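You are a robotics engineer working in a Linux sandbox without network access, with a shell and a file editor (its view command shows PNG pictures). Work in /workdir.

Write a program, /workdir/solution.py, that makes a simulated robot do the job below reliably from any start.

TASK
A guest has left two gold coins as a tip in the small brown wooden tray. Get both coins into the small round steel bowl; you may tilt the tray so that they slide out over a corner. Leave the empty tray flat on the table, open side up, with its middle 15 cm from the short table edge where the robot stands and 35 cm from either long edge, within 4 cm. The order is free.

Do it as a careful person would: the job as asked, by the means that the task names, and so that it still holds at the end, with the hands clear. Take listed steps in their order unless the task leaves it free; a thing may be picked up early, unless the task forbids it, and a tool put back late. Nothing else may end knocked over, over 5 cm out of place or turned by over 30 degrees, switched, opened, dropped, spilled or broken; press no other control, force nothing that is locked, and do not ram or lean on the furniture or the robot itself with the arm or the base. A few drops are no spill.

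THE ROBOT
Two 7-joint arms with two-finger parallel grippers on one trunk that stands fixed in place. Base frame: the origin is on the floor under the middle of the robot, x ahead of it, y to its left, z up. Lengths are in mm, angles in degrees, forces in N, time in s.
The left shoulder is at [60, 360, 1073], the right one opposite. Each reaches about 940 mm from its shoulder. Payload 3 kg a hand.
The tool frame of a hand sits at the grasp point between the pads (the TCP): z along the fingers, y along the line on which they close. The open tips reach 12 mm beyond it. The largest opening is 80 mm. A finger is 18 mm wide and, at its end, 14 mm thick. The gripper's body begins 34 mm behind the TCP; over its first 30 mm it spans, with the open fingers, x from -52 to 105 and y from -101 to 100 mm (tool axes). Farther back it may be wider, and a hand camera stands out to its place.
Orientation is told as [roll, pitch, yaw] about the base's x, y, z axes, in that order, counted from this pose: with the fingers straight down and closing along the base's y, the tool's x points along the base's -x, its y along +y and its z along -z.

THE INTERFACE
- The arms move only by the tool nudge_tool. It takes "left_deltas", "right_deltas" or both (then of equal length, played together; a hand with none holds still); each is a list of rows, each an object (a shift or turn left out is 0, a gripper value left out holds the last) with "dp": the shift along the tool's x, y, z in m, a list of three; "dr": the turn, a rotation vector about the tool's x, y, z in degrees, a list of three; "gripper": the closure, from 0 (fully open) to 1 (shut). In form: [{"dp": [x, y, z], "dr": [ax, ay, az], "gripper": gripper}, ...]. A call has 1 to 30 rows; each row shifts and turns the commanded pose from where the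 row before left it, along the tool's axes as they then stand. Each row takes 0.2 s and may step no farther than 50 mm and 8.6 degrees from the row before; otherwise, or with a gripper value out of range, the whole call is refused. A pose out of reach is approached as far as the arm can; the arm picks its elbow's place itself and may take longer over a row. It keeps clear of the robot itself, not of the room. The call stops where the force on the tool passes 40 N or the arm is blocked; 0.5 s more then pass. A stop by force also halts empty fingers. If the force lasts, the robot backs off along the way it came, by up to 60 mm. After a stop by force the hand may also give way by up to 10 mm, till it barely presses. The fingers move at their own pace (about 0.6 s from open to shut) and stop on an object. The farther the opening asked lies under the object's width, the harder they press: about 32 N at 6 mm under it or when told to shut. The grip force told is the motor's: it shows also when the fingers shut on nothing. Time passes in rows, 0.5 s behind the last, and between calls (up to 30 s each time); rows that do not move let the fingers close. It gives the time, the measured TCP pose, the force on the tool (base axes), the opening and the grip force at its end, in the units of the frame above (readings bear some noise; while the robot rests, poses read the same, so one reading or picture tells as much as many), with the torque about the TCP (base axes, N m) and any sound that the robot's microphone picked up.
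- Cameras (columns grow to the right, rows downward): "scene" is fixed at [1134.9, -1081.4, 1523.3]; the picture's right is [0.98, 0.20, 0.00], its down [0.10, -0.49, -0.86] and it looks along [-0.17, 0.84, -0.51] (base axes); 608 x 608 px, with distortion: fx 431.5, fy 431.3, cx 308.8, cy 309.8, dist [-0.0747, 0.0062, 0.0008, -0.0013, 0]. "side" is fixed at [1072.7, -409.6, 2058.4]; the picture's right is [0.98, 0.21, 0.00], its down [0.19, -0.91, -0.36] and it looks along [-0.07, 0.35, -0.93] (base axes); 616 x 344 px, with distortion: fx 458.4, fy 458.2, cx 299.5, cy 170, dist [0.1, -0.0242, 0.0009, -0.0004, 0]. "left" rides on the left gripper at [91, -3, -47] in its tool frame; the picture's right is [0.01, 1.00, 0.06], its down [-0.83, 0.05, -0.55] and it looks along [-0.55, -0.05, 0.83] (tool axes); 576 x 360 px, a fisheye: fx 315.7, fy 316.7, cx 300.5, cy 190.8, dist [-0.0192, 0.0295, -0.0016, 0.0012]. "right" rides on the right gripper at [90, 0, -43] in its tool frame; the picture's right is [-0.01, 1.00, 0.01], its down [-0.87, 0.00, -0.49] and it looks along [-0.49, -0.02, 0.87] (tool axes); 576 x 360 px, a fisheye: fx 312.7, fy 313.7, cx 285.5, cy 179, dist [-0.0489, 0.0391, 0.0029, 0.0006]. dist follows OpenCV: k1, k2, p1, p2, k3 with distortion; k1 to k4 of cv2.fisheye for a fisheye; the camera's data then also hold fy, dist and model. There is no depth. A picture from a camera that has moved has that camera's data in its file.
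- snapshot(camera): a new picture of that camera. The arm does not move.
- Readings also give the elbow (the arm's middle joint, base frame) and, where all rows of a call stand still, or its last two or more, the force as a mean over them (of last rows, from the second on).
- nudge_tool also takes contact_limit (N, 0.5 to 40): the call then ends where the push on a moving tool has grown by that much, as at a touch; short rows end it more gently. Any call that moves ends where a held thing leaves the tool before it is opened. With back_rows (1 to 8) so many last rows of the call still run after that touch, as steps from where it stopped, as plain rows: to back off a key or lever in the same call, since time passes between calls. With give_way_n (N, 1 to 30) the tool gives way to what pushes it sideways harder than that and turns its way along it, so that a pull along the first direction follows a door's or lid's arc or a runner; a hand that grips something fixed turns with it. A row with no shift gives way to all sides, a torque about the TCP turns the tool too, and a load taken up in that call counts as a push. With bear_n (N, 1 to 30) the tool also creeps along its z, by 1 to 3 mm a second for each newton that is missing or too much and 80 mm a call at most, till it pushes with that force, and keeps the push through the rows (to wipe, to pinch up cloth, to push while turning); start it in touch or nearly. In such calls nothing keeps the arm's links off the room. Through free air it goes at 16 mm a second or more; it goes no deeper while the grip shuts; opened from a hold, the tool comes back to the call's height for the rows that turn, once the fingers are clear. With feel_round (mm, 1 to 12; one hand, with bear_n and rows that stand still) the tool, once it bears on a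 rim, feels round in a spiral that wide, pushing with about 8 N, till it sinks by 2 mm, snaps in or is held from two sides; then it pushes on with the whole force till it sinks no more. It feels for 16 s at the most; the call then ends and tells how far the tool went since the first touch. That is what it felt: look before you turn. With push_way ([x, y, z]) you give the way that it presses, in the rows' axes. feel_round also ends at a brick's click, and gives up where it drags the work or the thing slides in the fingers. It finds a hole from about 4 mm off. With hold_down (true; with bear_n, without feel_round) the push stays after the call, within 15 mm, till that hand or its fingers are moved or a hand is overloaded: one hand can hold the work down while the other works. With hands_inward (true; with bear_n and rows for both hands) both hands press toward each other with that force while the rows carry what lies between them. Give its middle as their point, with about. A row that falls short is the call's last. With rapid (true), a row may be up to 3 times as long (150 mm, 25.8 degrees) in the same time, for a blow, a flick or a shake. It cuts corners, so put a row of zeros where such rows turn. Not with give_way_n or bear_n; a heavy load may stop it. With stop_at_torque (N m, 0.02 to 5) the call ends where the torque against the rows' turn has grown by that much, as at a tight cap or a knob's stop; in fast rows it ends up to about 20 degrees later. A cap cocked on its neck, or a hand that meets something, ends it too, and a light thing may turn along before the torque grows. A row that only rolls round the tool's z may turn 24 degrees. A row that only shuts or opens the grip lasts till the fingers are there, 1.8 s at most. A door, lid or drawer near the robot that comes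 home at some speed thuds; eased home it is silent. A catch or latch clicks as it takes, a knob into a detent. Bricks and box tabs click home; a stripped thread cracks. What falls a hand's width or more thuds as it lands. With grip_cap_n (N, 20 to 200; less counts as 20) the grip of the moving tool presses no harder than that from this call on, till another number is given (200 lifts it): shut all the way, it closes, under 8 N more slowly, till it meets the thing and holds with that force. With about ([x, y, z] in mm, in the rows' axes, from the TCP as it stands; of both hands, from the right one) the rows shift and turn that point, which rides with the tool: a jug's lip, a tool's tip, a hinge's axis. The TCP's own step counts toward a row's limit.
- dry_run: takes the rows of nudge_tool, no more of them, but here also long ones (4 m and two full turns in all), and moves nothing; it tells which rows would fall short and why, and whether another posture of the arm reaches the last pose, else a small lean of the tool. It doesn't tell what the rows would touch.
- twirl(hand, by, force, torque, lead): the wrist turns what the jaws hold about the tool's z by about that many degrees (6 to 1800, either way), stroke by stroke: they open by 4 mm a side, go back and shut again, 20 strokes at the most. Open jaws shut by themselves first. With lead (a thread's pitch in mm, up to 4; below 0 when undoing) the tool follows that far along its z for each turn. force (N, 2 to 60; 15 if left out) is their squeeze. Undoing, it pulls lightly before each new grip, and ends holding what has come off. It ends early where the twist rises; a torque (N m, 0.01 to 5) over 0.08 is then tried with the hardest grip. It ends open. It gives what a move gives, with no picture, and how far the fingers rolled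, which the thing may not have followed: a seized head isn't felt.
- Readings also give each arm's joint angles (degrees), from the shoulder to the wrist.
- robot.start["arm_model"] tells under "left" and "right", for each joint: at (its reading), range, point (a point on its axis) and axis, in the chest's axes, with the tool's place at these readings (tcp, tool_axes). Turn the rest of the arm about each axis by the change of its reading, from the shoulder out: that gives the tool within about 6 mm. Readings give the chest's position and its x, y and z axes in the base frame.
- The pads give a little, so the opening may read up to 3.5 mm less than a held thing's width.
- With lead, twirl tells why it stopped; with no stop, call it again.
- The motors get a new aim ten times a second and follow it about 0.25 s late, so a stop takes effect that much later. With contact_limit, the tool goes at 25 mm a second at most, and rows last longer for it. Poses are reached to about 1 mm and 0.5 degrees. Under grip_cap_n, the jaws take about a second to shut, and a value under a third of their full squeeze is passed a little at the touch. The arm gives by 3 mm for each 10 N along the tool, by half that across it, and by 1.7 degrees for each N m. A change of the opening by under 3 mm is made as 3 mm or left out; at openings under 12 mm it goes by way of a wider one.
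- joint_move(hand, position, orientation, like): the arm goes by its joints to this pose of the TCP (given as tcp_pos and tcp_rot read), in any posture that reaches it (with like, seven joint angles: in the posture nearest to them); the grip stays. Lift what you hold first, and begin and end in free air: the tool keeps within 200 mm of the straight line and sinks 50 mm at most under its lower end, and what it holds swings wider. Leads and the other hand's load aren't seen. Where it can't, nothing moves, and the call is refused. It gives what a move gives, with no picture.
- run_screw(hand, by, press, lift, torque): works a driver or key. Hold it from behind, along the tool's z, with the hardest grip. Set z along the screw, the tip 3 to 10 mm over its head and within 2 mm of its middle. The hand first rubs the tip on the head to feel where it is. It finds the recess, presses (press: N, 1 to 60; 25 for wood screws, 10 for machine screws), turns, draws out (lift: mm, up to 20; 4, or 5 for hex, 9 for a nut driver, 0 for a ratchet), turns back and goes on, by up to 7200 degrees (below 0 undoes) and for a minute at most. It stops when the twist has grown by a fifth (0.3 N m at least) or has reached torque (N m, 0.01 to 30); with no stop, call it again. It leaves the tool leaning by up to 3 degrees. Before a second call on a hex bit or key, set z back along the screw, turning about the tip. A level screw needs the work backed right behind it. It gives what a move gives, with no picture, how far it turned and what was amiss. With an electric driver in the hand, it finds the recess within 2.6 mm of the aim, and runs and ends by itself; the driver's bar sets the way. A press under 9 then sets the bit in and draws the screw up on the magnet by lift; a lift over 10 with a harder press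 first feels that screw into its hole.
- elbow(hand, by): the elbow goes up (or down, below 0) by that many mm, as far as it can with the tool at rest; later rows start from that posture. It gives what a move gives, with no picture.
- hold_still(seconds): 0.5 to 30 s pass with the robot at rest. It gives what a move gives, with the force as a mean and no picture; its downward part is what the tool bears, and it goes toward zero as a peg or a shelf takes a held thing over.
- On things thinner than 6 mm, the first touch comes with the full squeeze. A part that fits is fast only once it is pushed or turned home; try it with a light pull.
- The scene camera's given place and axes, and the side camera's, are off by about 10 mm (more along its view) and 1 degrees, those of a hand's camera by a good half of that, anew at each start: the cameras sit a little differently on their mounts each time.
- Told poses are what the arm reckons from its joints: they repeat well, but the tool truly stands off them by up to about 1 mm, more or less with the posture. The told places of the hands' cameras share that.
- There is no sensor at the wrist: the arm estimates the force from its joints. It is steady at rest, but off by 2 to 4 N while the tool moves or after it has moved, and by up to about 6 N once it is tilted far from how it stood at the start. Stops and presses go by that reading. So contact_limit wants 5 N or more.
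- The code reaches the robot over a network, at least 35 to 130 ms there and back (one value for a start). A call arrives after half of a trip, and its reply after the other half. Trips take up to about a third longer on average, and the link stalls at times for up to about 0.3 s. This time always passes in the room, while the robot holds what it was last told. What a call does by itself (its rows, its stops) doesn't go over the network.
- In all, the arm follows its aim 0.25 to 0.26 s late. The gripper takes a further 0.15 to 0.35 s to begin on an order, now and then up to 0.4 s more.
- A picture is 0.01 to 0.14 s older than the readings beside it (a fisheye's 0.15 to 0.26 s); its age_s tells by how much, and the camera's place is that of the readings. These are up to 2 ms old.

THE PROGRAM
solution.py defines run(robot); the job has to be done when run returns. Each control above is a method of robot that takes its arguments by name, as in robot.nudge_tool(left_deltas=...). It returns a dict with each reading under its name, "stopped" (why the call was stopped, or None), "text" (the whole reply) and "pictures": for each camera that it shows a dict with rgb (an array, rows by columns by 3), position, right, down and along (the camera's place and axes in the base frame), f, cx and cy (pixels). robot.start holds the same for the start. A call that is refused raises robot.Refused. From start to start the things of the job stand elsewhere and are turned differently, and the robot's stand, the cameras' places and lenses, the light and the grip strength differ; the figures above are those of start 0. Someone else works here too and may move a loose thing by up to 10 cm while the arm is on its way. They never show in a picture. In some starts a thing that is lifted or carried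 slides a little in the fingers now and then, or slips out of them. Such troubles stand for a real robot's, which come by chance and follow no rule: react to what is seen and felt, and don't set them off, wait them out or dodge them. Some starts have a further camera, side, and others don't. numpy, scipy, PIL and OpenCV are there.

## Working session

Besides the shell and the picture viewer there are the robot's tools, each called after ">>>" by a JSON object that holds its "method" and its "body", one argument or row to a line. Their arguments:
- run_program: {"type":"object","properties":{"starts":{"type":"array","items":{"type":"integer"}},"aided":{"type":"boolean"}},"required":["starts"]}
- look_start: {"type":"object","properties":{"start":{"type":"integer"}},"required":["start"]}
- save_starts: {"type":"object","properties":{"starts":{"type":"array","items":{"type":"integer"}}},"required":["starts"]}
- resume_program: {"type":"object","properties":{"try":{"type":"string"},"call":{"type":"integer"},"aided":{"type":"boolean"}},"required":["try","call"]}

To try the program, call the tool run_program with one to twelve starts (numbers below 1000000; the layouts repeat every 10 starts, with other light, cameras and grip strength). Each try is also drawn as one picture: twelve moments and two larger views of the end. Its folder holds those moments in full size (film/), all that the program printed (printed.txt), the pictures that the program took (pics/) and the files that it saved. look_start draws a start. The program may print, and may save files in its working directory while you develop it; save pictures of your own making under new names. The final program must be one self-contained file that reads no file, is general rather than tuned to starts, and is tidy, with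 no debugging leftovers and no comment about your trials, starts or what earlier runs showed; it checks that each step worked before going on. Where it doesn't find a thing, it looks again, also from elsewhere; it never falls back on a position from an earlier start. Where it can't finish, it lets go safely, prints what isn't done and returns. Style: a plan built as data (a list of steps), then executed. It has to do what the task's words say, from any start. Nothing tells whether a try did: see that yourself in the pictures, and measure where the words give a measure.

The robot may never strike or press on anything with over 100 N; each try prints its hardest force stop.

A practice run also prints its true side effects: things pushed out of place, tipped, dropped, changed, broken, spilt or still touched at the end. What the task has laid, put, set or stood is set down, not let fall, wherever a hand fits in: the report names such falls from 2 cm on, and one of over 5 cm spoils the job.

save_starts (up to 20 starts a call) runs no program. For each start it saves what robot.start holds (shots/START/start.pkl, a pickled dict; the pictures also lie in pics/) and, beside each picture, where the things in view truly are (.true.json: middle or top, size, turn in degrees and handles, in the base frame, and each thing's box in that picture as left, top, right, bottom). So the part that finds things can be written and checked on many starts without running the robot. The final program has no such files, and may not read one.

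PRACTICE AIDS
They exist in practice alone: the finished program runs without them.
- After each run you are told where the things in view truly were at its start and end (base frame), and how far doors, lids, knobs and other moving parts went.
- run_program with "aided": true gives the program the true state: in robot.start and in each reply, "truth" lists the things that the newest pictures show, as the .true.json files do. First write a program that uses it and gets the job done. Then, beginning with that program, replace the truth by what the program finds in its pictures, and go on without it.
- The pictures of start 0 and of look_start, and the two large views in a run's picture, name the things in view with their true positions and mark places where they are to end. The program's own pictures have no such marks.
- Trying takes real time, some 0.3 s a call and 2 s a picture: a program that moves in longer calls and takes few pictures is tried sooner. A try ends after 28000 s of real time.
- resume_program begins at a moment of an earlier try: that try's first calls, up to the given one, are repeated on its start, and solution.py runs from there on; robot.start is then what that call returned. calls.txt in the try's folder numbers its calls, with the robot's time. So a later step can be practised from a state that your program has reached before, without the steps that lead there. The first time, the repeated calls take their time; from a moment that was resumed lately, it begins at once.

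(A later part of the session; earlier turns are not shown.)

```bash
cd /workdir && sed -n 1,520p dev/final_b.py
```

```text
"""Move two coins from the tip tray into the steel bowl, and leave the tray at its place.

The hand cameras are calibrated on the table's speckle. The tray is carried to
its place by a wall, just over the table. Then each coin is pinched by its edge
and let go low in the bowl. A coin that slips out is looked for and taken again;
if it leans on a wall or stands on its edge, it is first brought to lie flat.

Lengths are in mm and angles in degrees. A pose is [x, y, z, yaw, pitch] of the
TCP in the base frame.
"""
import itertools
from dataclasses import dataclass
from functools import partial
from typing import Callable

import cv2
import numpy as np
from scipy import ndimage
from scipy.optimize import least_squares
from scipy.spatial.transform import Rotation

# The task, and the rough sizes by which its things are recognised.
COINS = 2
GOAL_FROM_EDGE = 150.0
TABLE_WIDTH = 700.0
TABLE_HEIGHTS = (750.0, 700.0, 800.0)       # first guesses; the height is measured
BOWL_HEIGHT = 37.0
COIN_RADIUS = 13.5
COIN_THICKNESS = 2.0

# The hands.
HANDS = ("left", "right")
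SIDE = {"left": 1, "right": -1}
OTHER = {"left": "right", "right": "left"}
UP = np.array([0.0, 0.0, 1.0])
FINGERS_DOWN = np.diag([-1.0, 1.0, -1.0])
TIP = 12.0                                  # how far the fingertips reach beyond the TCP
WIDE_OPEN = 80.0
HAND_BOXES = (((0, 0, -73), (52, 103, 39)),     # body, camera and wrist:
              ((60, 0, -65), (48, 32, 31)),     # middle and half size in the tool's axes
              ((0, 0, -200), (60, 60, 90)))

# Motion.
FAST, CARRY, GENTLE, CREEP = 40.0, 20.0, 4.0, 1.2       # mm a row
TURN = 8.0                                  # degrees a row
TOUCH = 7.0                                 # N
HOVER = 62.0                                # TCP over the table: the tips clear tray and bowl
OVER_ALL = 270.0                            # TCP over the table: the tips clear the bottle
TRAY_GRIP, TRAY_LIFT = 20.0, 12.0           # TCP over the table; tray over the table
TRAY_OPENING = 22.0
TRAY_TILT = 23.0                            # enough for a coin to slide
BOWL_SHIFT = 20.0                           # enough for a coin that leans on the bowl to fall flat
RELEASE = 20.0                              # tips over the table: lower down, they jam in the bowl
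IMPOSSIBLE = 1000.0

# Poses of the left hand, z counted from the chest; the right hand's are mirrored.
SURVEYS = (((560, 170, -23, 40, 25), (560, 280, -23, -50, 10),
            (520, 170, -63, -10, -12), (480, 200, 47, 0, 15)),
           ((620, 180, 20, 20, 15), (520, 340, 0, -35, 0),
            (600, 160, -40, -20, 5), (440, 220, 90, 0, 5)))
PARK = (470, 370, 10, -35, -10)

# Ways to look at a spot: slant from the vertical, direction of view, camera's height.
WAYS_TO_LOOK = ((30, 0, 200), (28, 0, 330), (28, -60, 220), (28, 50, 220), (8, 0, 230))


# ---------------------------------------------------------------- geometry

def attitude(yaw=0.0, pitch=0.0, roll=0.0):
    """Tool axes as columns. A pitch below 0 leans the fingers ahead."""
    turn = Rotation.from_euler("xyz", [roll, pitch, yaw], degrees=True)
    return turn.as_matrix() @ FINGERS_DOWN


def heading(yaw):
    """Unit vector(s) in the table's plane."""
    a = np.radians(yaw)
    return np.stack([np.cos(a), np.sin(a)], -1)


def bearing(vector):
    return float(np.degrees(np.arctan2(vector[1], vector[0])))


def wrapped(angle, period=360.0):
    return (angle + period / 2) % period - period / 2


def length(vector):
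    return np.linalg.norm(vector, axis=-1)


def at_height(xy, z):
    xy = np.asarray(xy, float)
    return np.concatenate([xy, np.broadcast_to(z, xy.shape[:-1])[..., None]], -1)


class Grid:
    """A square-celled map of the table's plane: rows along x, columns along y."""

    def __init__(self, low, high, cell):
        self.low, self.cell = np.asarray(low, float), cell
        axes = [np.arange(a, b + cell / 2, cell) for a, b in zip(low, high)]
        self.xy = np.stack(np.meshgrid(*axes, indexing="ij"), -1)

    @classmethod
    def around(cls, xy, reach, cell):
        return cls(np.subtract(xy, reach), np.add(xy, reach), cell)

    def place(self, index):
        return self.low + self.cell * np.asarray(index, float)


def blur(image, sigma):
    return cv2.GaussianBlur(image, (0, 0), sigma)


def peak(score):
    """The highest value of a map and its index, to a fraction of a cell."""
    index = np.unravel_index(np.argmax(score), score.shape)
    fine = np.array(index, float)
    for axis, line in enumerate((score[:, index[1]], score[index[0]])):
        k = index[axis]
        if 0 < k < len(line) - 1:
            bend = line[k - 1] - 2 * line[k] + line[k + 1]
            if bend < 0:
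                fine[axis] += (line[k - 1] - line[k + 1]) / (2 * bend)
    return float(score[index]), fine


# ---------------------------------------------------------------- pictures

class View:
    """One picture of a hand camera, with the pose of the hand that took it."""

    def __init__(self, hand, picture, tool, opening, mount_error):
        self.hand, self.tool, self.opening = hand, tool, opening
        self.rgb = np.asarray(picture["rgb"], np.float32)
        self.focal = np.array([picture["f"], picture.get("fy", picture["f"])])
        self.centre = np.array([picture["cx"], picture["cy"]])
        self.model = picture.get("model")
        self.dist = np.asarray(picture.get("dist", np.zeros(5)), float)
        self.told_place = np.asarray(picture["position"], float)
        self.told_axes = np.column_stack([picture[k] for k in ("right", "down", "along")])
        self.cast = np.zeros(2)
        self.correct(mount_error)

    def correct(self, mount_error):
        """Apply a shift (mm) and a turn (degrees), both in the camera's axes."""
        self.place = self.told_place + self.told_axes @ mount_error[:3]
        self.axes = self.told_axes @ Rotation.from_rotvec(mount_error[3:], degrees=True).as_matrix()

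    def project(self, points):
        q = (points - self.place) @ self.axes
        off_axis = np.maximum(length(q[..., :2]), 1e-9)
        angle = np.minimum(np.arctan2(off_axis, q[..., 2]), 1.5)
        if self.model == "fisheye":
            radius = angle * np.polyval([*self.dist[::-1], 1], angle ** 2)
        else:
            radius = np.tan(np.minimum(angle, 1.0))
            radius = radius * np.polyval([*self.dist[1::-1], 1], radius ** 2)
        return q[..., :2] * (radius / off_axis)[..., None] * self.focal + self.centre

    def rays(self, pixels):
        """Directions of pixels in the camera's own axes."""
        matrix = np.diag([*self.focal, 1.0])
        matrix[:2, 2] = self.centre
        undo = cv2.fisheye.undistortPoints if self.model == "fisheye" else cv2.undistortPoints
        flat = undo(np.array(pixels, float).reshape(-1, 1, 2), matrix, self.dist)
        return at_height(flat[:, 0], 1.0)

    def hit(self, rays, z):
        """Where such rays meet the level z."""
        d = rays @ self.axes.T
        return self.place[:2] + d[:, :2] * ((z - self.place[2]) / d[:, 2:])

    def unhidden(self):
        """1 where the hand's own fingers don't cover the picture."""
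        mask = np.zeros(self.rgb.shape[:2], np.uint8)
        mask[2:-2, 2:-2] = 1
        tcp, axes = self.tool
        inner = self.opening / 2
        outline = [(inner - 2, TIP + 2), (inner + 17, TIP + 2), (inner + 19, -8),
                   (inner + 34, -34), (inner - 2, -34)]
        for side in (-1, 1):
            corners = np.array([(x, side * y, z) for x in (-12, 12) for y, z in outline])
            pixels = self.project(tcp + corners @ axes.T)
            cv2.fillConvexPoly(mask, cv2.convexHull(pixels.astype(np.int32)), 0)
        return mask

    def light(self):
        return np.log(self.rgb.mean(-1) + 10)

    def tints(self):
        """Logarithms of red over green, green over blue, and green, without the colour cast."""
        logs = np.log(blur(self.rgb, 0.7) + 6)
        ratios = logs[..., :2] - logs[..., 1:] - self.cast
        return np.dstack([ratios, logs[..., 1]]).astype(np.float32)

    def sample(self, points, image=None):
        """The picture at a 2-d array of points in space, and which of them it shows."""
        pixels = self.project(points).astype(np.float32)
        image = self.rgb if image is None else image
        values = cv2.remap(image, pixels, None, cv2.INTER_LINEAR, borderMode=cv2.BORDER_REPLICATE)
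        return values, cv2.remap(self.unhidden(), pixels, None, cv2.INTER_NEAREST) > 0


# ---------------------------------------------------------------- the table

def speckle(view, grid, z):
    """The table's fine pattern as seen from straight above, evened in contrast."""
    colours, seen = view.sample(at_height(grid.xy, z))
    grey = colours.mean(-1)
    fine = blur(grey, 0.8) - blur(grey, 3.5)
    fine /= np.sqrt(blur(fine ** 2, 4.0) + 0.3)
    steep = length(grid.xy - view.place[:2]) < 1.5 * (view.place[2] - z)
    return fine, seen & steep


def match_speckle(views, z, search):
    """Pairs of rays from two views that meet in the same spot of the table."""
    grid, half = Grid((340, -480), (960, 560), 1.5), 16
    reach = int(search / grid.cell)
    maps = [speckle(view, grid, z) for view in views]
    whole = [ndimage.minimum_filter(seen, 2 * half + 1) for _, seen in maps]
    rim = half + reach
    spots = list(itertools.product(*(range(rim, n - rim, 26) for n in grid.xy.shape[:2])))
    matches = []
    for a, b in itertools.combinations(range(len(views)), 2):
        found = []
        for i, j in spots:
            if whole[a][i, j] and whole[b][i, j]:
                patch = maps[a][0][i - half:i + half + 1, j - half:j + half + 1]
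                field = maps[b][0][i - rim:i + rim + 1, j - rim:j + rim + 1]
                likeness, index = peak(cv2.matchTemplate(field, patch, cv2.TM_CCOEFF_NORMED))
                if likeness > 0.55 and np.abs(index - reach).max() < reach - 0.5:
                    found.append([grid.place((i, j)), grid.place(index - reach + (i, j))])
        if found:
            points = at_height(found, z)
            matches.append([(views[k], views[k].rays(views[k].project(points[:, n])))
                            for n, k in enumerate((a, b))])
    return matches


def calibrate(views, z):
    """The table's height and the cameras' mounting errors at which all views agree.

    Returns (height, {hand: error}), or None if too little of the table matched.
    """
    usual = np.tile([4.0, 4.0, 8.0, 0.5, 0.5, 0.5], 2)

    def gaps(x):
        for view in views:
            view.correct(x[:6] if view.hand == HANDS[0] else x[6:12])
        return np.concatenate([a.hit(p, x[12]) - b.hit(q, x[12]) for (a, p), (b, q) in matches])

    def misfit(x):
        return np.concatenate([gaps(x).ravel(), x[:12] / usual])

    x = np.append(np.zeros(12), z)
    for view in views:
        view.correct(x[:6])
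    for search, tolerance in ((33, 3.0), (9, 0.7), (5, 0.5)):
        matches = match_speckle(views, x[12], search)
        if not matches:
            return None
        x = least_squares(misfit, x, loss="cauchy", f_scale=tolerance,
                          x_scale=np.append(usual, 4.0), max_nfev=40).x
    good = length(gaps(x)) < 1.5
    if good.sum() < 150:
        return None
    return x[12], dict(zip(HANDS, (x[:6], x[6:12])))


@dataclass
class Table:
    edge: np.ndarray        # middle of the short edge at the robot
    yaw: float
    z: float

    def inset(self, xy):
        """How far points lie inside the near and the long edges."""
        ahead, aside = ((xy - self.edge) @ heading(self.yaw + turn) for turn in (0, 90))
        return np.minimum(ahead, TABLE_WIDTH / 2 - np.abs(aside))

    def grid(self, cell):
        """A map of the part of the table that the hands can get to."""
        return Grid(self.edge - (50, 420), self.edge + (600, 420), cell)


def rough_table(views, z):
    """The table is where the speckle of all views coincides."""
    grid = Grid((200, -650), (1000, 650), 2.0)
    maps = [speckle(view, grid, z) for view in views]
    fine = np.array([f * seen for f, seen in maps])
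    count = np.sum([seen for _, seen in maps], 0, dtype=np.float32)
    pairs = np.maximum(blur(count * (count - 1), 2), 4)
    agreement = np.clip(blur(fine.sum(0) ** 2 - (fine ** 2).sum(0), 2) / pairs, -0.3, 0.5)
    evidence = (agreement - 0.2) * (count >= 2)
    ahead, across = np.arange(900.0, 250.0, -2.0), np.arange(-600.0, 600.0, 2.0)
    span = int(TABLE_WIDTH / 2.0)
    fits = []
    for yaw in np.arange(-20.0, 20.1, 0.5):
        xy = ahead[:, None, None] * heading(yaw) + across[:, None] * heading(yaw + 90)
        index = ((xy - grid.low) / grid.cell)[..., ::-1].astype(np.float32)
        sums = cv2.remap(evidence, index, None, cv2.INTER_LINEAR).cumsum(0).cumsum(1)
        enclosed, (i, j) = peak(sums[:, span:] - sums[:, :-span])
        edge = (ahead[round(i)], across[round(j)] + TABLE_WIDTH / 2) @ heading([yaw, yaw + 90])
        fits.append((enclosed, Table(edge, yaw, z)))
    return max(fits, key=lambda fit: fit[0])[1]


def find_table(views, z):
    """Fit the near and the long edges to the steps in brightness along the rough outline."""
    rough = rough_table(views, z)
    ahead, left = heading([rough.yaw, rough.yaw + 90])
    stations = [(rough.edge + s * left, left, ahead) for s in range(-300, 301, 40)]
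    stations += [(rough.edge + s * ahead + side * TABLE_WIDTH / 2 * left, ahead, left)
                 for s in range(60, 461, 40) for side in (-1, 1)]
    middle, along, across = np.transpose(stations, (1, 0, 2))[:, :, None, None]
    steps = np.arange(-25.0, 25.5)
    patches = at_height(middle + steps[:, None, None] * along + steps[:, None] * across, z)
    energy = 0
    for view in views:
        light, seen = view.sample(patches.reshape(-1, len(steps), 3), view.light())
        profile = light.reshape(patches.shape[:3]).mean(1)
        slope = np.abs(ndimage.gaussian_filter1d(profile, 1.5, order=1, mode="nearest"))
        energy = energy + slope * seen.reshape(len(stations), -1).all(1)[:, None]
    points = (middle[:, 0, 0] + steps[energy.argmax(1), None] * across[:, 0, 0])[energy.max(1) > 0]
    if len(points) < 15:
        return None
    fit = least_squares(lambda x: Table(x[:2], x[2], z).inset(points), [*rough.edge, rough.yaw],
                        loss="soft_l1", f_scale=2.0)
    table = Table(fit.x[:2], fit.x[2], z)
    depth = (points[np.abs(fit.fun) < 6] - table.edge) @ heading(table.yaw)
    return table if min(np.sum(depth < 20), np.sum(depth > 20)) >= 8 else None


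def colour_cast(views, table):
    """The tint that these views give the grey table."""
    xy = table.grid(8.0).xy
    samples = [view.sample(at_height(xy, table.z)) for view in views]
    logs = np.log(np.concatenate([rgb[seen & (table.inset(xy) > 0)] for rgb, seen in samples]) + 6)
    return np.median(logs[:, :2] - logs[:, 1:], 0)


# ---------------------------------------------------------------- the tray

def disc(diameter):
    size = int(diameter) // 2 * 2 + 1
    return cv2.getStructuringElement(cv2.MORPH_ELLIPSE, (size, size))


def outlines(mask, narrowest):
    """Outlines (as cell indices) of a mask's filled blobs, without their narrower parts."""
    solid = ndimage.binary_fill_holes(mask).astype(np.uint8)
    solid = cv2.morphologyEx(solid, cv2.MORPH_OPEN, disc(narrowest))
    contours, _ = cv2.findContours(solid, cv2.RETR_EXTERNAL, cv2.CHAIN_APPROX_NONE)
    return [np.ascontiguousarray(c[:, 0, ::-1]) for c in contours]


def box_distance(points, half):
    """Signed distance of points from a box about the origin."""
    over = np.abs(points) - half
    return length(np.maximum(over, 0)) + np.minimum(over.max(-1), 0)


@dataclass
class Tray:
    xy: np.ndarray
    yaw: float              # of the long side
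    size: np.ndarray

    WALL = 4.0              # also the thickness of the floor
    CORNER = 9.0
    ASPECT = 1.44

    @property
    def height(self):
        return self.size[0] / 6

    @property
    def axes(self):
        return heading([self.yaw, self.yaw + 90])

    def distance(self, xy):
        """Signed distance from the outer face of the wall."""
        return box_distance((xy - self.xy) @ self.axes.T, self.size / 2 - self.CORNER) - self.CORNER

    def lies_like(self, other):
        return length(self.xy - other.xy) < 7 and abs(wrapped(self.yaw - other.yaw, 180)) < 5

    def wall_gap(self, xy):
        """Distance from the wall, inside or outside."""
        return np.abs(self.distance(xy) + self.WALL / 2) - self.WALL / 2


def fit_tray(view, rays, z, guess):
    """The tray whose silhouette these rays graze, and the share of them that do."""
    def gaps(x):
        tray = Tray(x[:2], x[2], x[3:])
        levels = z + tray.height * np.linspace(0.1, 0.95, 4)
        return np.min([tray.distance(view.hit(rays, level)) for level in levels], 0)

    def misfit(x):
        shape = np.full(20, (x[3] - Tray.ASPECT * x[4]) / 4)
        return np.concatenate([gaps(x), shape, (x[3:] - guess.size) / 5])

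    x = np.array([*guess.xy, guess.yaw, *guess.size])
    for tolerance in (5.0, 1.0):
        x = least_squares(misfit, x, loss="cauchy", f_scale=tolerance, max_nfev=40).x
    return Tray(x[:2], wrapped(x[2], 180), x[3:]), np.mean(np.abs(gaps(x)) < 3)


def find_tray(view, table, expected=None):
    """The wood-coloured blob of a tray's size and shape. An expected one may show in part."""
    grid = table.grid(1.5)
    level = table.z + 20
    tints, seen = view.sample(at_height(grid.xy, level), view.tints())
    seen &= table.inset(grid.xy) > -25
    red, yellow = tints[..., 0], tints[..., 1]
    wood = seen & (red + yellow > 0.27) & (red > 0.09) & (red < 0.75) & (yellow > 0.05)
    inner = ndimage.minimum_filter(seen, 5, mode="constant")
    shortest = 130 if expected else 300
    found = []
    for outline in outlines(wood, 9):
        free = outline[inner[tuple(outline.T)]]
        if cv2.contourArea(outline) * grid.cell ** 2 < 4000 or len(free) * grid.cell < shortest:
            continue
        middle, sides, yaw = cv2.minAreaRect(outline)
        rough = Tray(grid.place(middle), yaw + 90 * (sides[1] > sides[0]),
                     np.sort(sides)[::-1] * grid.cell - 6)
        rays = view.rays(view.project(at_height(grid.place(free), level)))
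        tray, share = fit_tray(view, rays, table.z, expected or rough)
        long, short = tray.size
        if share > 0.65 and 105 < long < 165 and abs(long / short - Tray.ASPECT) < 0.15:
            found.append((share, tray))
    return max(found, key=lambda f: f[0])[1] if found else None


# ---------------------------------------------------------------- round things

@dataclass
class Round:
    xy: np.ndarray
    radius: float
    height: float           # of its top, over the table


# Profiles across a circle: pairs of offsets (mm outward), the first brighter than the second.
BRIGHT_RING = ((0.0, -4.0), (0.0, 4.0))
BRIGHT_DISC = ((-2.2, 2.2),)


def circle_votes(feature, seen, cell, radius, profile, contrast):
    """For each cell, the share of the circle round it across which the feature has that profile.

    Up to about a third of a circle may be hidden without counting against it.
    """
    margin = int((radius + 5) / cell) + 2
    rows, columns = feature.shape
    padded = np.pad(np.where(seen, blur(feature, 0.7), np.nan), margin, constant_values=np.nan)

    def shifted(shift):
        i, j = margin + np.rint(shift / cell).astype(int)
        return padded[i:i + rows, j:j + columns]

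    ways = heading(np.arange(0, 360, 10))
    votes, voters = np.zeros((2, rows, columns), np.float32)
    for way in ways:
        step = np.min([shifted(way * (radius + a)) - shifted(way * (radius + b))
                       for a, b in profile], 0)
        votes += np.nan_to_num(np.clip(step / contrast, 0, 1))
        voters += ~np.isnan(step)
    return blur(votes / np.maximum(voters, 0.65 * len(ways)), 0.6)


def fit_circle(view, feature, guess, z, profile, contrast):
    """Refine a circle on the picture. Returns it and the share of its outline that shows."""
    def along(centre, radii):
        spokes = at_height(centre + ways[:, None] * radii[:, None], z + guess.height)
        values, seen = view.sample(spokes, feature)
        return np.where(seen, values, np.nan)

    ways = heading(np.arange(0, 360, 5))
    x, share = np.append(guess.xy, guess.radius), 0.0
    for search in (4.0, 2.5):
        radii = x[2] + np.arange(-search, search + 0.01, 0.25)
        step = np.min([along(x[:2], radii + 0.6 * a) - along(x[:2], radii + 0.6 * b)
                       for a, b in profile], 0)
        step = np.nan_to_num(ndimage.gaussian_filter1d(step, 2, axis=1, mode="nearest"))
        points = (x[:2] + ways * radii[step.argmax(1), None])[step.max(1) > contrast]
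        if len(points) < 15:
            return guess, 0.0
        fit = least_squares(lambda c, p=points: length(p - c[:2]) - c[2], x,
                            loss="cauchy", f_scale=0.5)
        x, share = fit.x, np.sum(np.abs(fit.fun) < 0.5 + 0.02 * guess.radius) / len(ways)
    return Round(x[:2], x[2], guess.height), share


def find_bowl(view, table, like=None):
    """The thin bright ring of the bowl's rim; like is the bowl as measured before."""
    radii, height = ([like.radius], like.height) if like else ([38, 40, 42, 44, 46], BOWL_HEIGHT)
    grid = table.grid(1.5)
    light, seen = view.sample(at_height(grid.xy, table.z + height), view.light())
    on_table = table.inset(grid.xy) > 0
    votes = [(*peak(on_table * circle_votes(light, seen, grid.cell, r, BRIGHT_RING, 0.2)), r)
             for r in radii]
    vote, index, radius = max(votes, key=lambda v: v[0])
    guess = Round(grid.place(index), radius, height)
    bowl, share = fit_circle(view, view.light(), guess, table.z, BRIGHT_RING, 0.06)
    return bowl if vote + share > 0.85 and abs(bowl.radius - radius) < 2.5 else None


def shows_rim(view, table, bowl):
    """From close above, where only half of the rim shows: do the picture's edges run along it?"""
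    grid = Grid.around(bowl.xy, bowl.radius + 10, 1.0)
    light, seen = view.sample(at_height(grid.xy, table.z + bowl.height), view.light())
    slope = (np.dstack(np.gradient(blur(light, 0.6))) @ [1, 1j]) ** 2   # squared, it has no sign
    strength = ndimage.gaussian_filter(np.abs(slope), 1.5)
```

```bash
cd /workdir && sed -n 520,1000p solution.py
```

```text
    strength = ndimage.gaussian_filter(np.abs(slope), 1.5)
    edges = ndimage.gaussian_filter(slope, 1.5) / (strength + 0.01)
    radial = (grid.xy - bowl.xy) @ [1, 1j]
    rim = seen & (np.abs(np.abs(radial) - bowl.radius) < 1.5)
    agreement = (edges * np.exp(-2j * np.angle(radial))).real
    return agreement[rim].sum() > 0.42 * max(rim.sum(), 250)


def measure_bowl(views, table):
    """The bowl's place, radius and height from where the sight lines of several views cross."""
    sightings = [(view.place, find_bowl(view, table)) for view in views]
    sightings = [(place, bowl) for place, bowl in sightings if bowl]
    groups = [[s for s in sightings if length(s[1].xy - bowl.xy) < 12] for _, bowl in sightings]
    group = max(groups, key=len, default=[])
    if len(group) < 3:
        return None
    eyes = np.array([place for place, _ in group]) - table.z * UP
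    middles = np.array([bowl.xy for _, bowl in group])
    assumed = group[0][1].height

    def scale(height):
        return (eyes[:, 2] - height) / (eyes[:, 2] - assumed)

    def misfit(x):
        crossing = eyes[:, :2] + (middles - eyes[:, :2]) * scale(x[2])[:, None]
        return np.append(crossing - x[:2], (x[2] - assumed) / 5)

    x = least_squares(misfit, np.append(middles[-1], assumed), loss="soft_l1").x
    return Round(x[:2], np.median(scale(x[2]) * [bowl.radius for _, bowl in group]), x[2])


def goldness(tints):
    return tints[..., 1] - 1.3 * tints[..., 0]


def coin_coloured(tints):
    """Gold, or glaring as white as the picture gets."""
    red, bright = tints[..., 0], tints[..., 2]
    gold = (goldness(tints) > 0.15) & (bright > np.log(45))
    green = (red < 0.02) & (bright < np.log(130))
    return gold & ~green | (bright > np.percentile(bright, 99.9) - 0.2) & (red < 0.1)


def find_coins(view, table, tray):
    """Golden discs of a coin's size in the tray or on the table."""
    grid = table.grid(1.0)
    tints = view.tints()
    shine = goldness(tints) + 0.6 * tints[..., 2]
    heights = COIN_THICKNESS + Tray.WALL * (tray.distance(grid.xy) < 0)
    flat, seen = view.sample(at_height(grid.xy, table.z + heights),
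                             np.dstack([shine, coin_coloured(tints)]))
    votes = np.max([circle_votes(flat[..., 0], seen, grid.cell, COIN_RADIUS + d, BRIGHT_DISC, 0.25)
                    for d in (-1, 1)], 0)
    face = disc(2 * COIN_RADIUS - 4)
    filled = cv2.filter2D(seen * flat[..., 1], -1, face / face.sum())
    votes *= (0.6 + 0.4 * filled) * (filled > 0.4) * (table.inset(grid.xy) > 0)
    coins = []
    for _ in range(8):
        vote, index = peak(votes)
        if vote < 0.35:
            break
        guess = Round(grid.place(index), COIN_RADIUS, heights[tuple(np.rint(index).astype(int))])
        votes[length(grid.xy - guess.xy) < 10] = 0
        coin, share = fit_circle(view, shine, guess, table.z, BRIGHT_DISC, 0.09)
        if share > 0.6 and abs(coin.radius - COIN_RADIUS) < 2.3:
            if all(length(coin.xy - other.xy) > 5 for other in coins):
                coins.append(coin)
    return coins


def find_upright_coins(view, table):
    """Coins on their edge, whose tops show as thin golden streaks, and the way each one faces."""
    grid, height = table.grid(1.0), 2 * COIN_RADIUS - 3
    tints, seen = view.sample(at_height(grid.xy, table.z + height), view.tints())
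    ridge = cv2.morphologyEx(tints[..., 2], cv2.MORPH_TOPHAT, disc(7))
    streaks = seen & (table.inset(grid.xy) > 0) & (goldness(tints) > 0.15) & (ridge > 0.4)
    for outline in outlines(streaks, 1):
        middle, sides, yaw = cv2.minAreaRect(outline)
        if 15 < max(sides) < 30 and min(sides) < 6:
            yield Round(grid.place(middle), COIN_RADIUS, height), yaw + 90 * (sides[0] > sides[1])


def shows_coin_in_bowl(view, table, bowl):
    """Whether a disc of a coin's size on the bowl's floor is yellower than the steel round it."""
    grid = Grid.around(bowl.xy, bowl.radius, 1.0)
    tints, seen = view.sample(at_height(grid.xy, table.z + 6), view.tints())
    votes = circle_votes(tints[..., 1], seen, grid.cell, COIN_RADIUS, BRIGHT_DISC, 0.1)
    return votes[length(grid.xy - bowl.xy) < 0.4 * bowl.radius].max() > 0.43


def update_standing(view, table, known):
    """The bottle and the spice jars, each found by the foot of its coloured blob.

    Those known before are kept unless the view shows their place without that colour.
    """
    tints = blur(view.tints(), 1.0)
    red, yellow, dark = tints[..., 0], tints[..., 1], tints[..., 2] < np.log(95)
    ketchup = (red > 0.75) & (yellow < 0.25 * red)
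    chilli = (red > 0.42) & (red - yellow > 0.12) & (tints[..., 2] > np.log(35))
    herbs = (yellow > 0.17) & (red < 0.0)
    at_bottle = ndimage.maximum_filter(ndimage.minimum_filter(ketchup, 9), 17)
    spice = dark & (chilli | herbs) & ~at_bottle
    grid = table.grid(2.0)
    things = []
    for colour, narrowest, radius, height in ((ketchup, 44, 29.0, 215.0), (spice, 18, 29.0, 88.0)):
        kept = []
        for thing in (t for t in known if t.height == height):
            body = at_height(Grid.around(thing.xy, 12, 2.0).xy, table.z + 12)
            shown, seen = view.sample(body, (colour | ketchup).astype(np.float32))
            if not seen.all() or shown.mean() > 0.05:
                kept.append(thing)
        shown, seen = view.sample(at_height(grid.xy, table.z + 3), colour.astype(np.float32))
        clear = ndimage.minimum_filter(seen, 7)
        blobs = (shown > 0.5) & seen & (table.inset(grid.xy) > 5)
        for outline in outlines(blobs, narrowest / grid.cell):
            offsets = grid.place(outline) - view.place[:2]
            foot = length(offsets) < length(offsets).min() + 10
            way = heading(bearing(offsets[foot].mean(0)))
            xy = view.place[:2] + way * (length(offsets).min() + 0.65 * narrowest)
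            if clear[tuple(outline[foot].T)].all() and all(length(xy - t.xy) > 15 for t in kept):
                kept.append(Round(xy, radius, height))
        things += kept
    return things


# ---------------------------------------------------------------- the arms

class Failed(Exception):
    """A step didn't work, but may if it is tried again."""


class OutOfReach(Failed):
    """The arm can't get to a pose."""


class Hopeless(Failed):
    """A step didn't work, and trying again won't help."""


def axes_of(poses):
    return Rotation.from_euler("yz", poses[:, [4, 3]], degrees=True).as_matrix() @ FINGERS_DOWN


def tip_poses(xy, z, yaw, pitch):
    """Poses that put the point between the fingertips at xy and z."""
    poses = np.column_stack([at_height(np.broadcast_to(xy, (len(yaw), 2)), z), yaw, pitch])
    poses[:, :3] -= TIP * axes_of(poses)[:, :, 2]
    return poses


def on_tool(poses, x, y, z):
    """Where points given in the tool's axes are, for each of these poses."""
    points = at_height(np.column_stack([x, y]), z)
    return poses[:, None, :3] + points @ axes_of(poses).transpose(0, 2, 1)


def with_z(pose, z):
    return np.array([*pose[:2], z, *pose[3:]])


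def shifted_by(poses, xy):
    return poses + np.asarray(xy) @ np.eye(2, 5)


def combinations(*choices):
    return np.array(list(itertools.product(*choices)), float).T


def shortfall(value, wanted):
    return np.maximum(wanted - value, 0)


class Arms:
    """Straight moves, the grippers, and the latest readings."""

    def __init__(self, robot):
        self.robot, self.readings = robot, robot.start
        self.chest = np.array(robot.start["chest position"], float)
        self.model = robot.start["arm_model"]

    def pose(self, hand):
        _, pitch, yaw = self.readings[f"{hand}_tcp_rot"]
        return np.array([*self.readings[f"{hand}_tcp_pos"], yaw, pitch], float)

    def tool(self, hand):
        return self.pose(hand)[:3], attitude(*self.readings[f"{hand}_tcp_rot"][::-1])

    def opening(self, hand):
        return self.readings[f"{hand}_gripper_width"]

    def mirrored(self, hand, pose):
        return np.multiply(pose, [1, SIDE[hand], 1, SIDE[hand], 1]) + [*self.chest, 0, 0]

    def posture(self, hand, poses):
        """For each pose: the wrist's place, the reach to spare, and the hand's twist on the arm."""
        model = self.model[hand]
        shoulder, elbow, wrist = self.chest + np.array(model["point"])[[0, 3, 4]]
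        link = wrist - self.chest - model["tcp"]
        back = abs(link @ model["axis"][6])
        aside = np.sqrt(link @ link - back ** 2)
        along = axes_of(poses)[:, :, 2]
        flange = poses[:, :3] - back * along
        inward = np.cross(along, np.cross(shoulder - flange, along))
        wrists = flange + aside * inward / length(inward)[:, None]
        spare = length(elbow - shoulder) + length(wrist - elbow) - length(wrists - shoulder)
        x, y = (poses[:, :2] - shoulder[:2]).T
        return wrists, spare, np.abs(poses[:, 3] - np.degrees(np.arctan2(y, x)))

    def play(self, rows, **limits):
        """Play each hand's rows. Returns why the robot stopped early, or None."""
        for first in range(0, max(map(len, rows.values())), 30):
            deltas = {f"{hand}_deltas": own[first:first + 30] for hand, own in rows.items()}
            self.readings = self.robot.nudge_tool(**deltas, **limits)
            if self.readings["stopped"]:
                break
        return self.readings["stopped"]

    def line(self, targets, step, opening=None):
        """Rows that take the hands straight to their targets and let them settle."""
        spans = np.array([target - self.pose(hand) for hand, target in targets.items()])
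        count = int(max(length(spans[:, :3]).max() / step, length(spans[:, 3:]).max() / TURN)) + 1
        grip = {} if opening is None else {"gripper": float(1 - opening / WIDE_OPEN)}
        rows = {}
        for hand, target in targets.items():
            poses = np.linspace(self.pose(hand), target, count + 1)
            axes = [self.tool(hand)[1], *axes_of(poses[1:])]
            shifts = np.diff(poses[:, :3], axis=0)
            rows[hand] = [{"dp": (a.T @ shift / 1000).tolist(),
                           "dr": Rotation.from_matrix(a.T @ b).as_rotvec(degrees=True).tolist(),
                           **grip} for shift, a, b in zip(shifts, axes, axes[1:])] + [{}]
        return rows

    def go(self, targets, step=FAST, opening=None):
        for _ in range(2):
            stopped = self.play(self.line(targets, step, opening))
            if stopped:
                raise Failed(stopped)
            if all(length(target - self.pose(hand)) < 4 for hand, target in targets.items()):
                return
        raise OutOfReach("the arm fell short of its pose")

    def lower(self, hand, pose, step):
        """Go to a pose below, but stop at a touch. Returns whether there was one."""
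        return bool(self.play(self.line({hand: pose}, step), contact_limit=TOUCH))

    def grip(self, hand, opening):
        """Returns the opening at which the fingers came to rest."""
        self.play({hand: [{"gripper": float(1 - opening / WIDE_OPEN)}, {}, {}]})
        return self.opening(hand)


# ---------------------------------------------------------------- the scene

class Scene:
    """The table and the things on it as last seen, and the choice of poses and paths among them."""

    def __init__(self, arms, table, tray, bowl):
        self.arms, self.table, self.tray, self.bowl = arms, table, tray, bowl
        self.standing = []

    @property
    def goal(self):
        return self.table.edge + GOAL_FROM_EDGE * heading(self.table.yaw)

    def update(self, view):
        """Take in a view. Returns whether it shows the tray and whether the bowl."""
        tray, bowl = find_tray(view, self.table), find_bowl(view, self.table, self.bowl)
        self.tray, self.bowl = tray or self.tray, bowl or self.bowl
        self.standing = update_standing(view, self.table, self.standing)
        return {"tray": bool(tray), "bowl": bool(bowl)}

    def in_the_open(self, view, coin):
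        """Whether the line of sight to a coin passes clear of the bowl and of the tray's wall."""
        ray = view.rays(view.project(at_height(coin.xy, self.table.z + coin.height)))
        at_rim = view.hit(ray, self.table.z + self.bowl.height)[0]
        at_wall = view.hit(ray, self.table.z + self.tray.height)[0]
        return (length(at_rim - self.bowl.xy) > self.bowl.radius + 5
                and self.tray.wall_gap(np.linspace(coin.xy, at_wall, 8)).min() > 7)

    def loose_coins(self, view):
        """The coins that a view shows lying flat: not in the bowl, nor on or against a wall."""
        coins = find_coins(view, self.table, self.tray)
        return [coin for coin in coins if self.in_the_open(view, coin)]

    def spheres(self):
        """The standing things, each as a stack of spheres: (middles, radius)."""
        for thing in self.standing:
            levels = self.table.z + np.linspace(20, thing.height - 20, 8)
            yield at_height(np.tile(thing.xy, (8, 1)), levels), thing.radius

    def hand_room(self, hand, poses, load=None):
        """The gap from the hand to the standing things; load is a held tray, as the hand has it."""
        room = np.full(len(poses), 200.0)
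        wrists, axes = self.arms.posture(hand, poses)[0], axes_of(poses)
        for middles, radius in self.spheres():
            local = (middles - poses[:, None, :3]) @ axes
            gaps = [box_distance(local - middle, half) for middle, half in HAND_BOXES]
            gaps.append(length(middles - wrists[:, None]) - 75)
            room = np.minimum(room, np.min(gaps, (0, 2)) - radius)
        for thing in [self.bowl, *self.standing] if load else []:
            offsets = thing.xy - poses[:, :2]
            local = [np.sum(offsets * heading(poses[:, 3] + turn), 1) for turn in (0, 90)]
            room = np.minimum(room, load.distance(np.column_stack(local)) - thing.radius)
        return room

    def finger_room(self, poses, opening, coins=None):
        """The gap round the lowered fingers; with coins, also to those and to the tray's wall."""
        def footprint(thickness):
            outer = opening / 2 + thickness
            x, y = combinations(np.linspace(-9, 9, 5), np.linspace(-outer, outer, 17))
            return on_tool(poses, x, y, TIP)[..., :2]

        low, high = footprint(15), footprint(24)
        gaps = [length(high - thing.xy) - thing.radius for thing in [self.bowl, *self.standing]]
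        if coins is not None:
            gaps += [length(low - coin.xy) - coin.radius for coin in coins]
            gaps.append(self.tray.wall_gap(low))
        return np.min(gaps, (0, 2))

    def coin_room(self, xy, others=()):
        """How far these spots are from walls, other things and the margin of the table."""
        gaps = [length(xy - t.xy) - t.radius for t in [self.bowl, *self.standing, *others]]
        return np.min([*gaps, self.tray.wall_gap(xy), self.table.inset(xy) - 30], 0)

    def camera_room(self, poses):
        """The gap under the camera, which comes low when the fingers lean ahead."""
        points = on_tool(poses, *combinations((60, 105), (-25, 0, 25)), -36)
        over_tray = self.tray.distance(points[..., :2]) < 10
        over_bowl = length(points[..., :2] - self.bowl.xy) < self.bowl.radius + 10
        under = np.maximum(self.tray.height * over_tray, self.bowl.height * over_bowl)
        return np.min(points[..., 2] - self.table.z - under, 1)

    def awkwardness(self, hand, poses):
        """A cost that is low for easy poses, and IMPOSSIBLE or more for those that won't do."""
        _, spare, twist = self.arms.posture(hand, poses)
        room = self.hand_room(hand, poses)
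        strain = 1.5 * shortfall(spare, 20) + 0.05 * twist + 0.5 * np.abs(poses[:, 4])
        barred = (spare < 8) | (room < 0) | (twist > 105) | (self.camera_room(poses) < 4)
        return strain + shortfall(room, 25) + IMPOSSIBLE * barred

    def best(self, hand, poses, cost):
        cost = cost + self.awkwardness(hand, poses)
        return cost.min(), poses[cost.argmin()]

    def viewpoint(self, hand, xy, way, view):
        """(cost, pose) to look at a spot in about that way; view is any one of this hand's."""
        tcp, axes = view.tool
        mount, axis = (view.place - tcp) @ axes, view.axes[:, 2] @ axes
        more, turn, higher, pitch = combinations((-6, 0, 6, 12, 20), range(-60, 61, 15),
                                                 (0, 60, 140), (-10, 0, 10, 20))
        slant, yaw, height = way[0] + more, self.table.yaw + way[1] + turn, way[2] + higher
        back = height * np.tan(np.radians(slant))
        eyes = at_height(xy - heading(yaw) * back[:, None], self.table.z + height)
        poses = np.column_stack([eyes, yaw, pitch])
        poses[:, :3] -= axes_of(poses) @ mount
        off_centre = np.abs(slant + pitch - np.degrees(np.arccos(axis[2])))
        cost = 2 * np.abs(more) + 0.25 * np.abs(turn) + 0.15 * higher + 0.05 * off_centre ** 2
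        sight = np.linspace(at_height(xy, self.table.z), eyes, 12)
        for middles, radius in self.spheres():
            cost += 40 * (length(sight[:, :, None] - middles).min((0, 2)) < radius + 10)
        return self.best(hand, poses, cost)

    def tray_room(self, tray):
        return min(tray.distance(thing.xy) - thing.radius for thing in [self.bowl, *self.standing])

    def tray_place(self):
        """Where the tray should lie: on the goal, or shifted and turned as other things need it."""
        shift, way, turn = combinations((0, 8, 16, 24, 31), range(0, 360, 20), range(-90, 91, 10))
        trays = [Tray(self.goal + s * heading(w), self.tray.yaw + t, self.tray.size)
                 for s, w, t in zip(shift, way, turn)]
        room = np.array([self.tray_room(tray) for tray in trays])
        crowding = shortfall(room, 18) + 20 * shortfall(room, 3)
        k = np.argmin(0.04 * shift ** 2 + 0.1 * np.abs(turn) + crowding)
        if room[k] < -3:
            raise Failed("something stands where the tray should lie")
        return trays[k]

    def tray_grip(self, hand, place, raised):
        """(cost, poses): to take the tray by a wall, to lay it at place, and to raise a side."""
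        tray = self.tray
        wall, side, shift, flip = combinations((0, 1), (-1, 1), (0, -0.25, 0.25, -0.5, 0.5),
                                               (-180, 0, 180))
        spots = np.where(wall, [shift, side], [side, shift]).T * (tray.size - Tray.WALL) / 2
        stages = [tip_poses(t.xy + spots @ t.axes, self.table.z + TRAY_GRIP - TIP,
                            t.yaw + 90 * (1 - wall) + flip, np.zeros(len(wall)))
                  for t in (tray, place)]
        cost = 8 * (1 - wall) + 20 * np.abs(shift) + 0.01 * -SIDE[hand] * stages[0][:, 1]
        if raised is not None:
            ahead = np.rint(heading(stages[1][:, 3]) @ raised)
            lift = 8 + tray.size[0] / 2 * (1 + np.abs(shift)) * np.sin(np.radians(TRAY_TILT))
            tilted = stages[1].copy()
            tilted[:, 2] += lift
            tilted[:, 4] -= TRAY_TILT * ahead
            stages.append(tilted)
            cost += IMPOSSIBLE * (ahead == 0)
        for poses in stages:
            room = self.finger_room(poses, TRAY_OPENING)
            cost += self.awkwardness(hand, poses) + shortfall(room, 20) + IMPOSSIBLE * (room < 2)
        return cost.min(), [poses[cost.argmin()] for poses in stages]

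    def pinch(self, hand, coin, others, opening):
        """(cost, pose) with the open fingertips down on both sides of a coin."""
        yaw, pitch, shift = combinations(np.arange(-150, 151, 5), (0, -5, -10), (0, -3, 3))
        ahead = shift + 5 * (pitch < 0)         # leaning fingers pinch with their lower corners
        poses = tip_poses(coin.xy + heading(yaw) * ahead[:, None],
                          self.table.z + coin.height - COIN_THICKNESS, yaw, pitch)
        room = self.finger_room(poses, opening, others)
        cost = 6 * shortfall(room, 6) + 4 * np.abs(shift) + 2 * np.abs(pitch)
        return self.best(hand, poses, cost + IMPOSSIBLE * (room < 1.5))

    def drag(self, hand, coin, others, opening):
        """(cost, poses): the shut fingertips on a coin, and where they leave it fit for a pinch."""
        yaw, pitch, offset = combinations(np.arange(-150, 151, 10), (0, -15), (0, 6, 12))
        needed = min(self.coin_room(coin.xy, others), coin.radius + 2) - 0.1
        options = [(IMPOSSIBLE, None)]
        for way, far in itertools.product(heading(np.arange(0, 360, 30)), (18, 36)):
            path = np.linspace(coin.xy, coin.xy + far * way, 10)
            if self.coin_room(path, others).min() > needed:
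                spots = coin.xy + offset[:, None] * way + heading(yaw) * 8 * (pitch < 0)[:, None]
                poses = tip_poses(spots, self.table.z + coin.height, yaw, pitch)
                ends = shifted_by(poses, far * way)
                room = np.minimum(self.finger_room(poses, 0, []), self.finger_room(ends, 0, []))
                costs = offset + 6 * shortfall(room, 5) + IMPOSSIBLE * (room < 0.5)
                cost, pose = self.best(hand, poses, costs + self.awkwardness(hand, ends))
                dragged = Round(path[-1], coin.radius, coin.height)
                cost += self.pinch(hand, dragged, others, opening)[0]
                options.append((cost, [pose, shifted_by(pose, far * way)]))
        return min(options, key=lambda option: option[0])

    def topple(self, hand, coin, facing):
        """(cost, poses) between which the shut fingers push an upright coin over."""
        turn, flip = combinations((0, 180), (-180, 0, 180))
        ways, yaw = heading(facing + turn), wrapped(facing, 180) + flip
        stages = [tip_poses(coin.xy + far * ways, self.table.z + coin.height - 6, yaw, 0 * yaw)
                  for far in (-18, 0)]
        cost = 2 * shortfall(self.coin_room(coin.xy + 20 * ways), 30)
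        for poses in stages:
            cost += self.awkwardness(hand, poses)
            cost += IMPOSSIBLE * (self.finger_room(poses, 0, []) < 1)
        return cost.min(), [poses[cost.argmin()] for poses in stages]

    def bowl_push(self, hand, away_from):
        """(cost, pose) from which the fingers, going ahead, push the bowl away from a spot."""
        turn, pitch = combinations(range(-45, 46, 15), (0, -10, -20))
        yaw = bearing(self.bowl.xy - away_from) + turn
        poses = tip_poses(self.bowl.xy - (self.bowl.radius + 15) * heading(yaw),
                          self.table.z + self.bowl.height - 8, yaw, pitch)
        ends = self.bowl.xy + BOWL_SHIFT * heading(yaw)
        gaps = [self.tray.distance(ends)] + [length(ends - t.xy) - t.radius for t in self.standing]
        barred = np.min(gaps, 0) < self.bowl.radius + 8
        cost = self.awkwardness(hand, shifted_by(poses, (BOWL_SHIFT + 8) * heading(yaw)))
        return self.best(hand, poses, cost + np.abs(turn) + IMPOSSIBLE * barred)

    def release(self, hand):
        """(cost, pose) with the tips low in the bowl or, if that is too far, over its near half."""
        yaw, pitch, far = combinations(np.arange(-150, 151, 5), np.arange(0, -37, -2), (0, 1))
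        poses = tip_poses(self.bowl.xy - heading(yaw) * 15 * far[:, None],
                          self.table.z + np.where(far, self.bowl.height + 10, RELEASE), yaw, pitch)
        return self.best(hand, poses, np.where(far, 60, IMPOSSIBLE * (pitch < -24)))

    def route(self, hand, target, stay_low=False, load=None):
        """The waypoints of the shortest clear path: straight, by one corner, or over all."""
        start = self.arms.pose(hand)
        ends = np.array([start, target])
        wanted = np.minimum(self.hand_room(hand, ends, load) - 1, 15)

        def cost(path):
            corners = np.array([start, *path])
            poses = np.linspace(corners[:-1], corners[1:], 24).reshape(-1, 5)
            eased = wanted + 0.25 * length(poses[:, None, :2] - ends[:, :2])
            tight = shortfall(self.hand_room(hand, poses, load), np.minimum(eased.min(1), 15))
            short = shortfall(self.arms.posture(hand, poses)[1], 4)
            way = length(np.diff(corners[:, :3], axis=0)).sum()
            return way / 50 + (tight + short).max() * IMPOSSIBLE / 12

        if cost([target]) < 30:
            return [target]
        spots = Grid(self.table.edge - (0, 360), self.table.edge + (420, 360), 60).xy.reshape(-1, 2)
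        paths = [[np.array([*xy, max(start[2], target[2]), *end[3:]]), target]
                 for xy in spots[self.table.inset(spots) > 55] for end in ends]
        if not stay_low:
```

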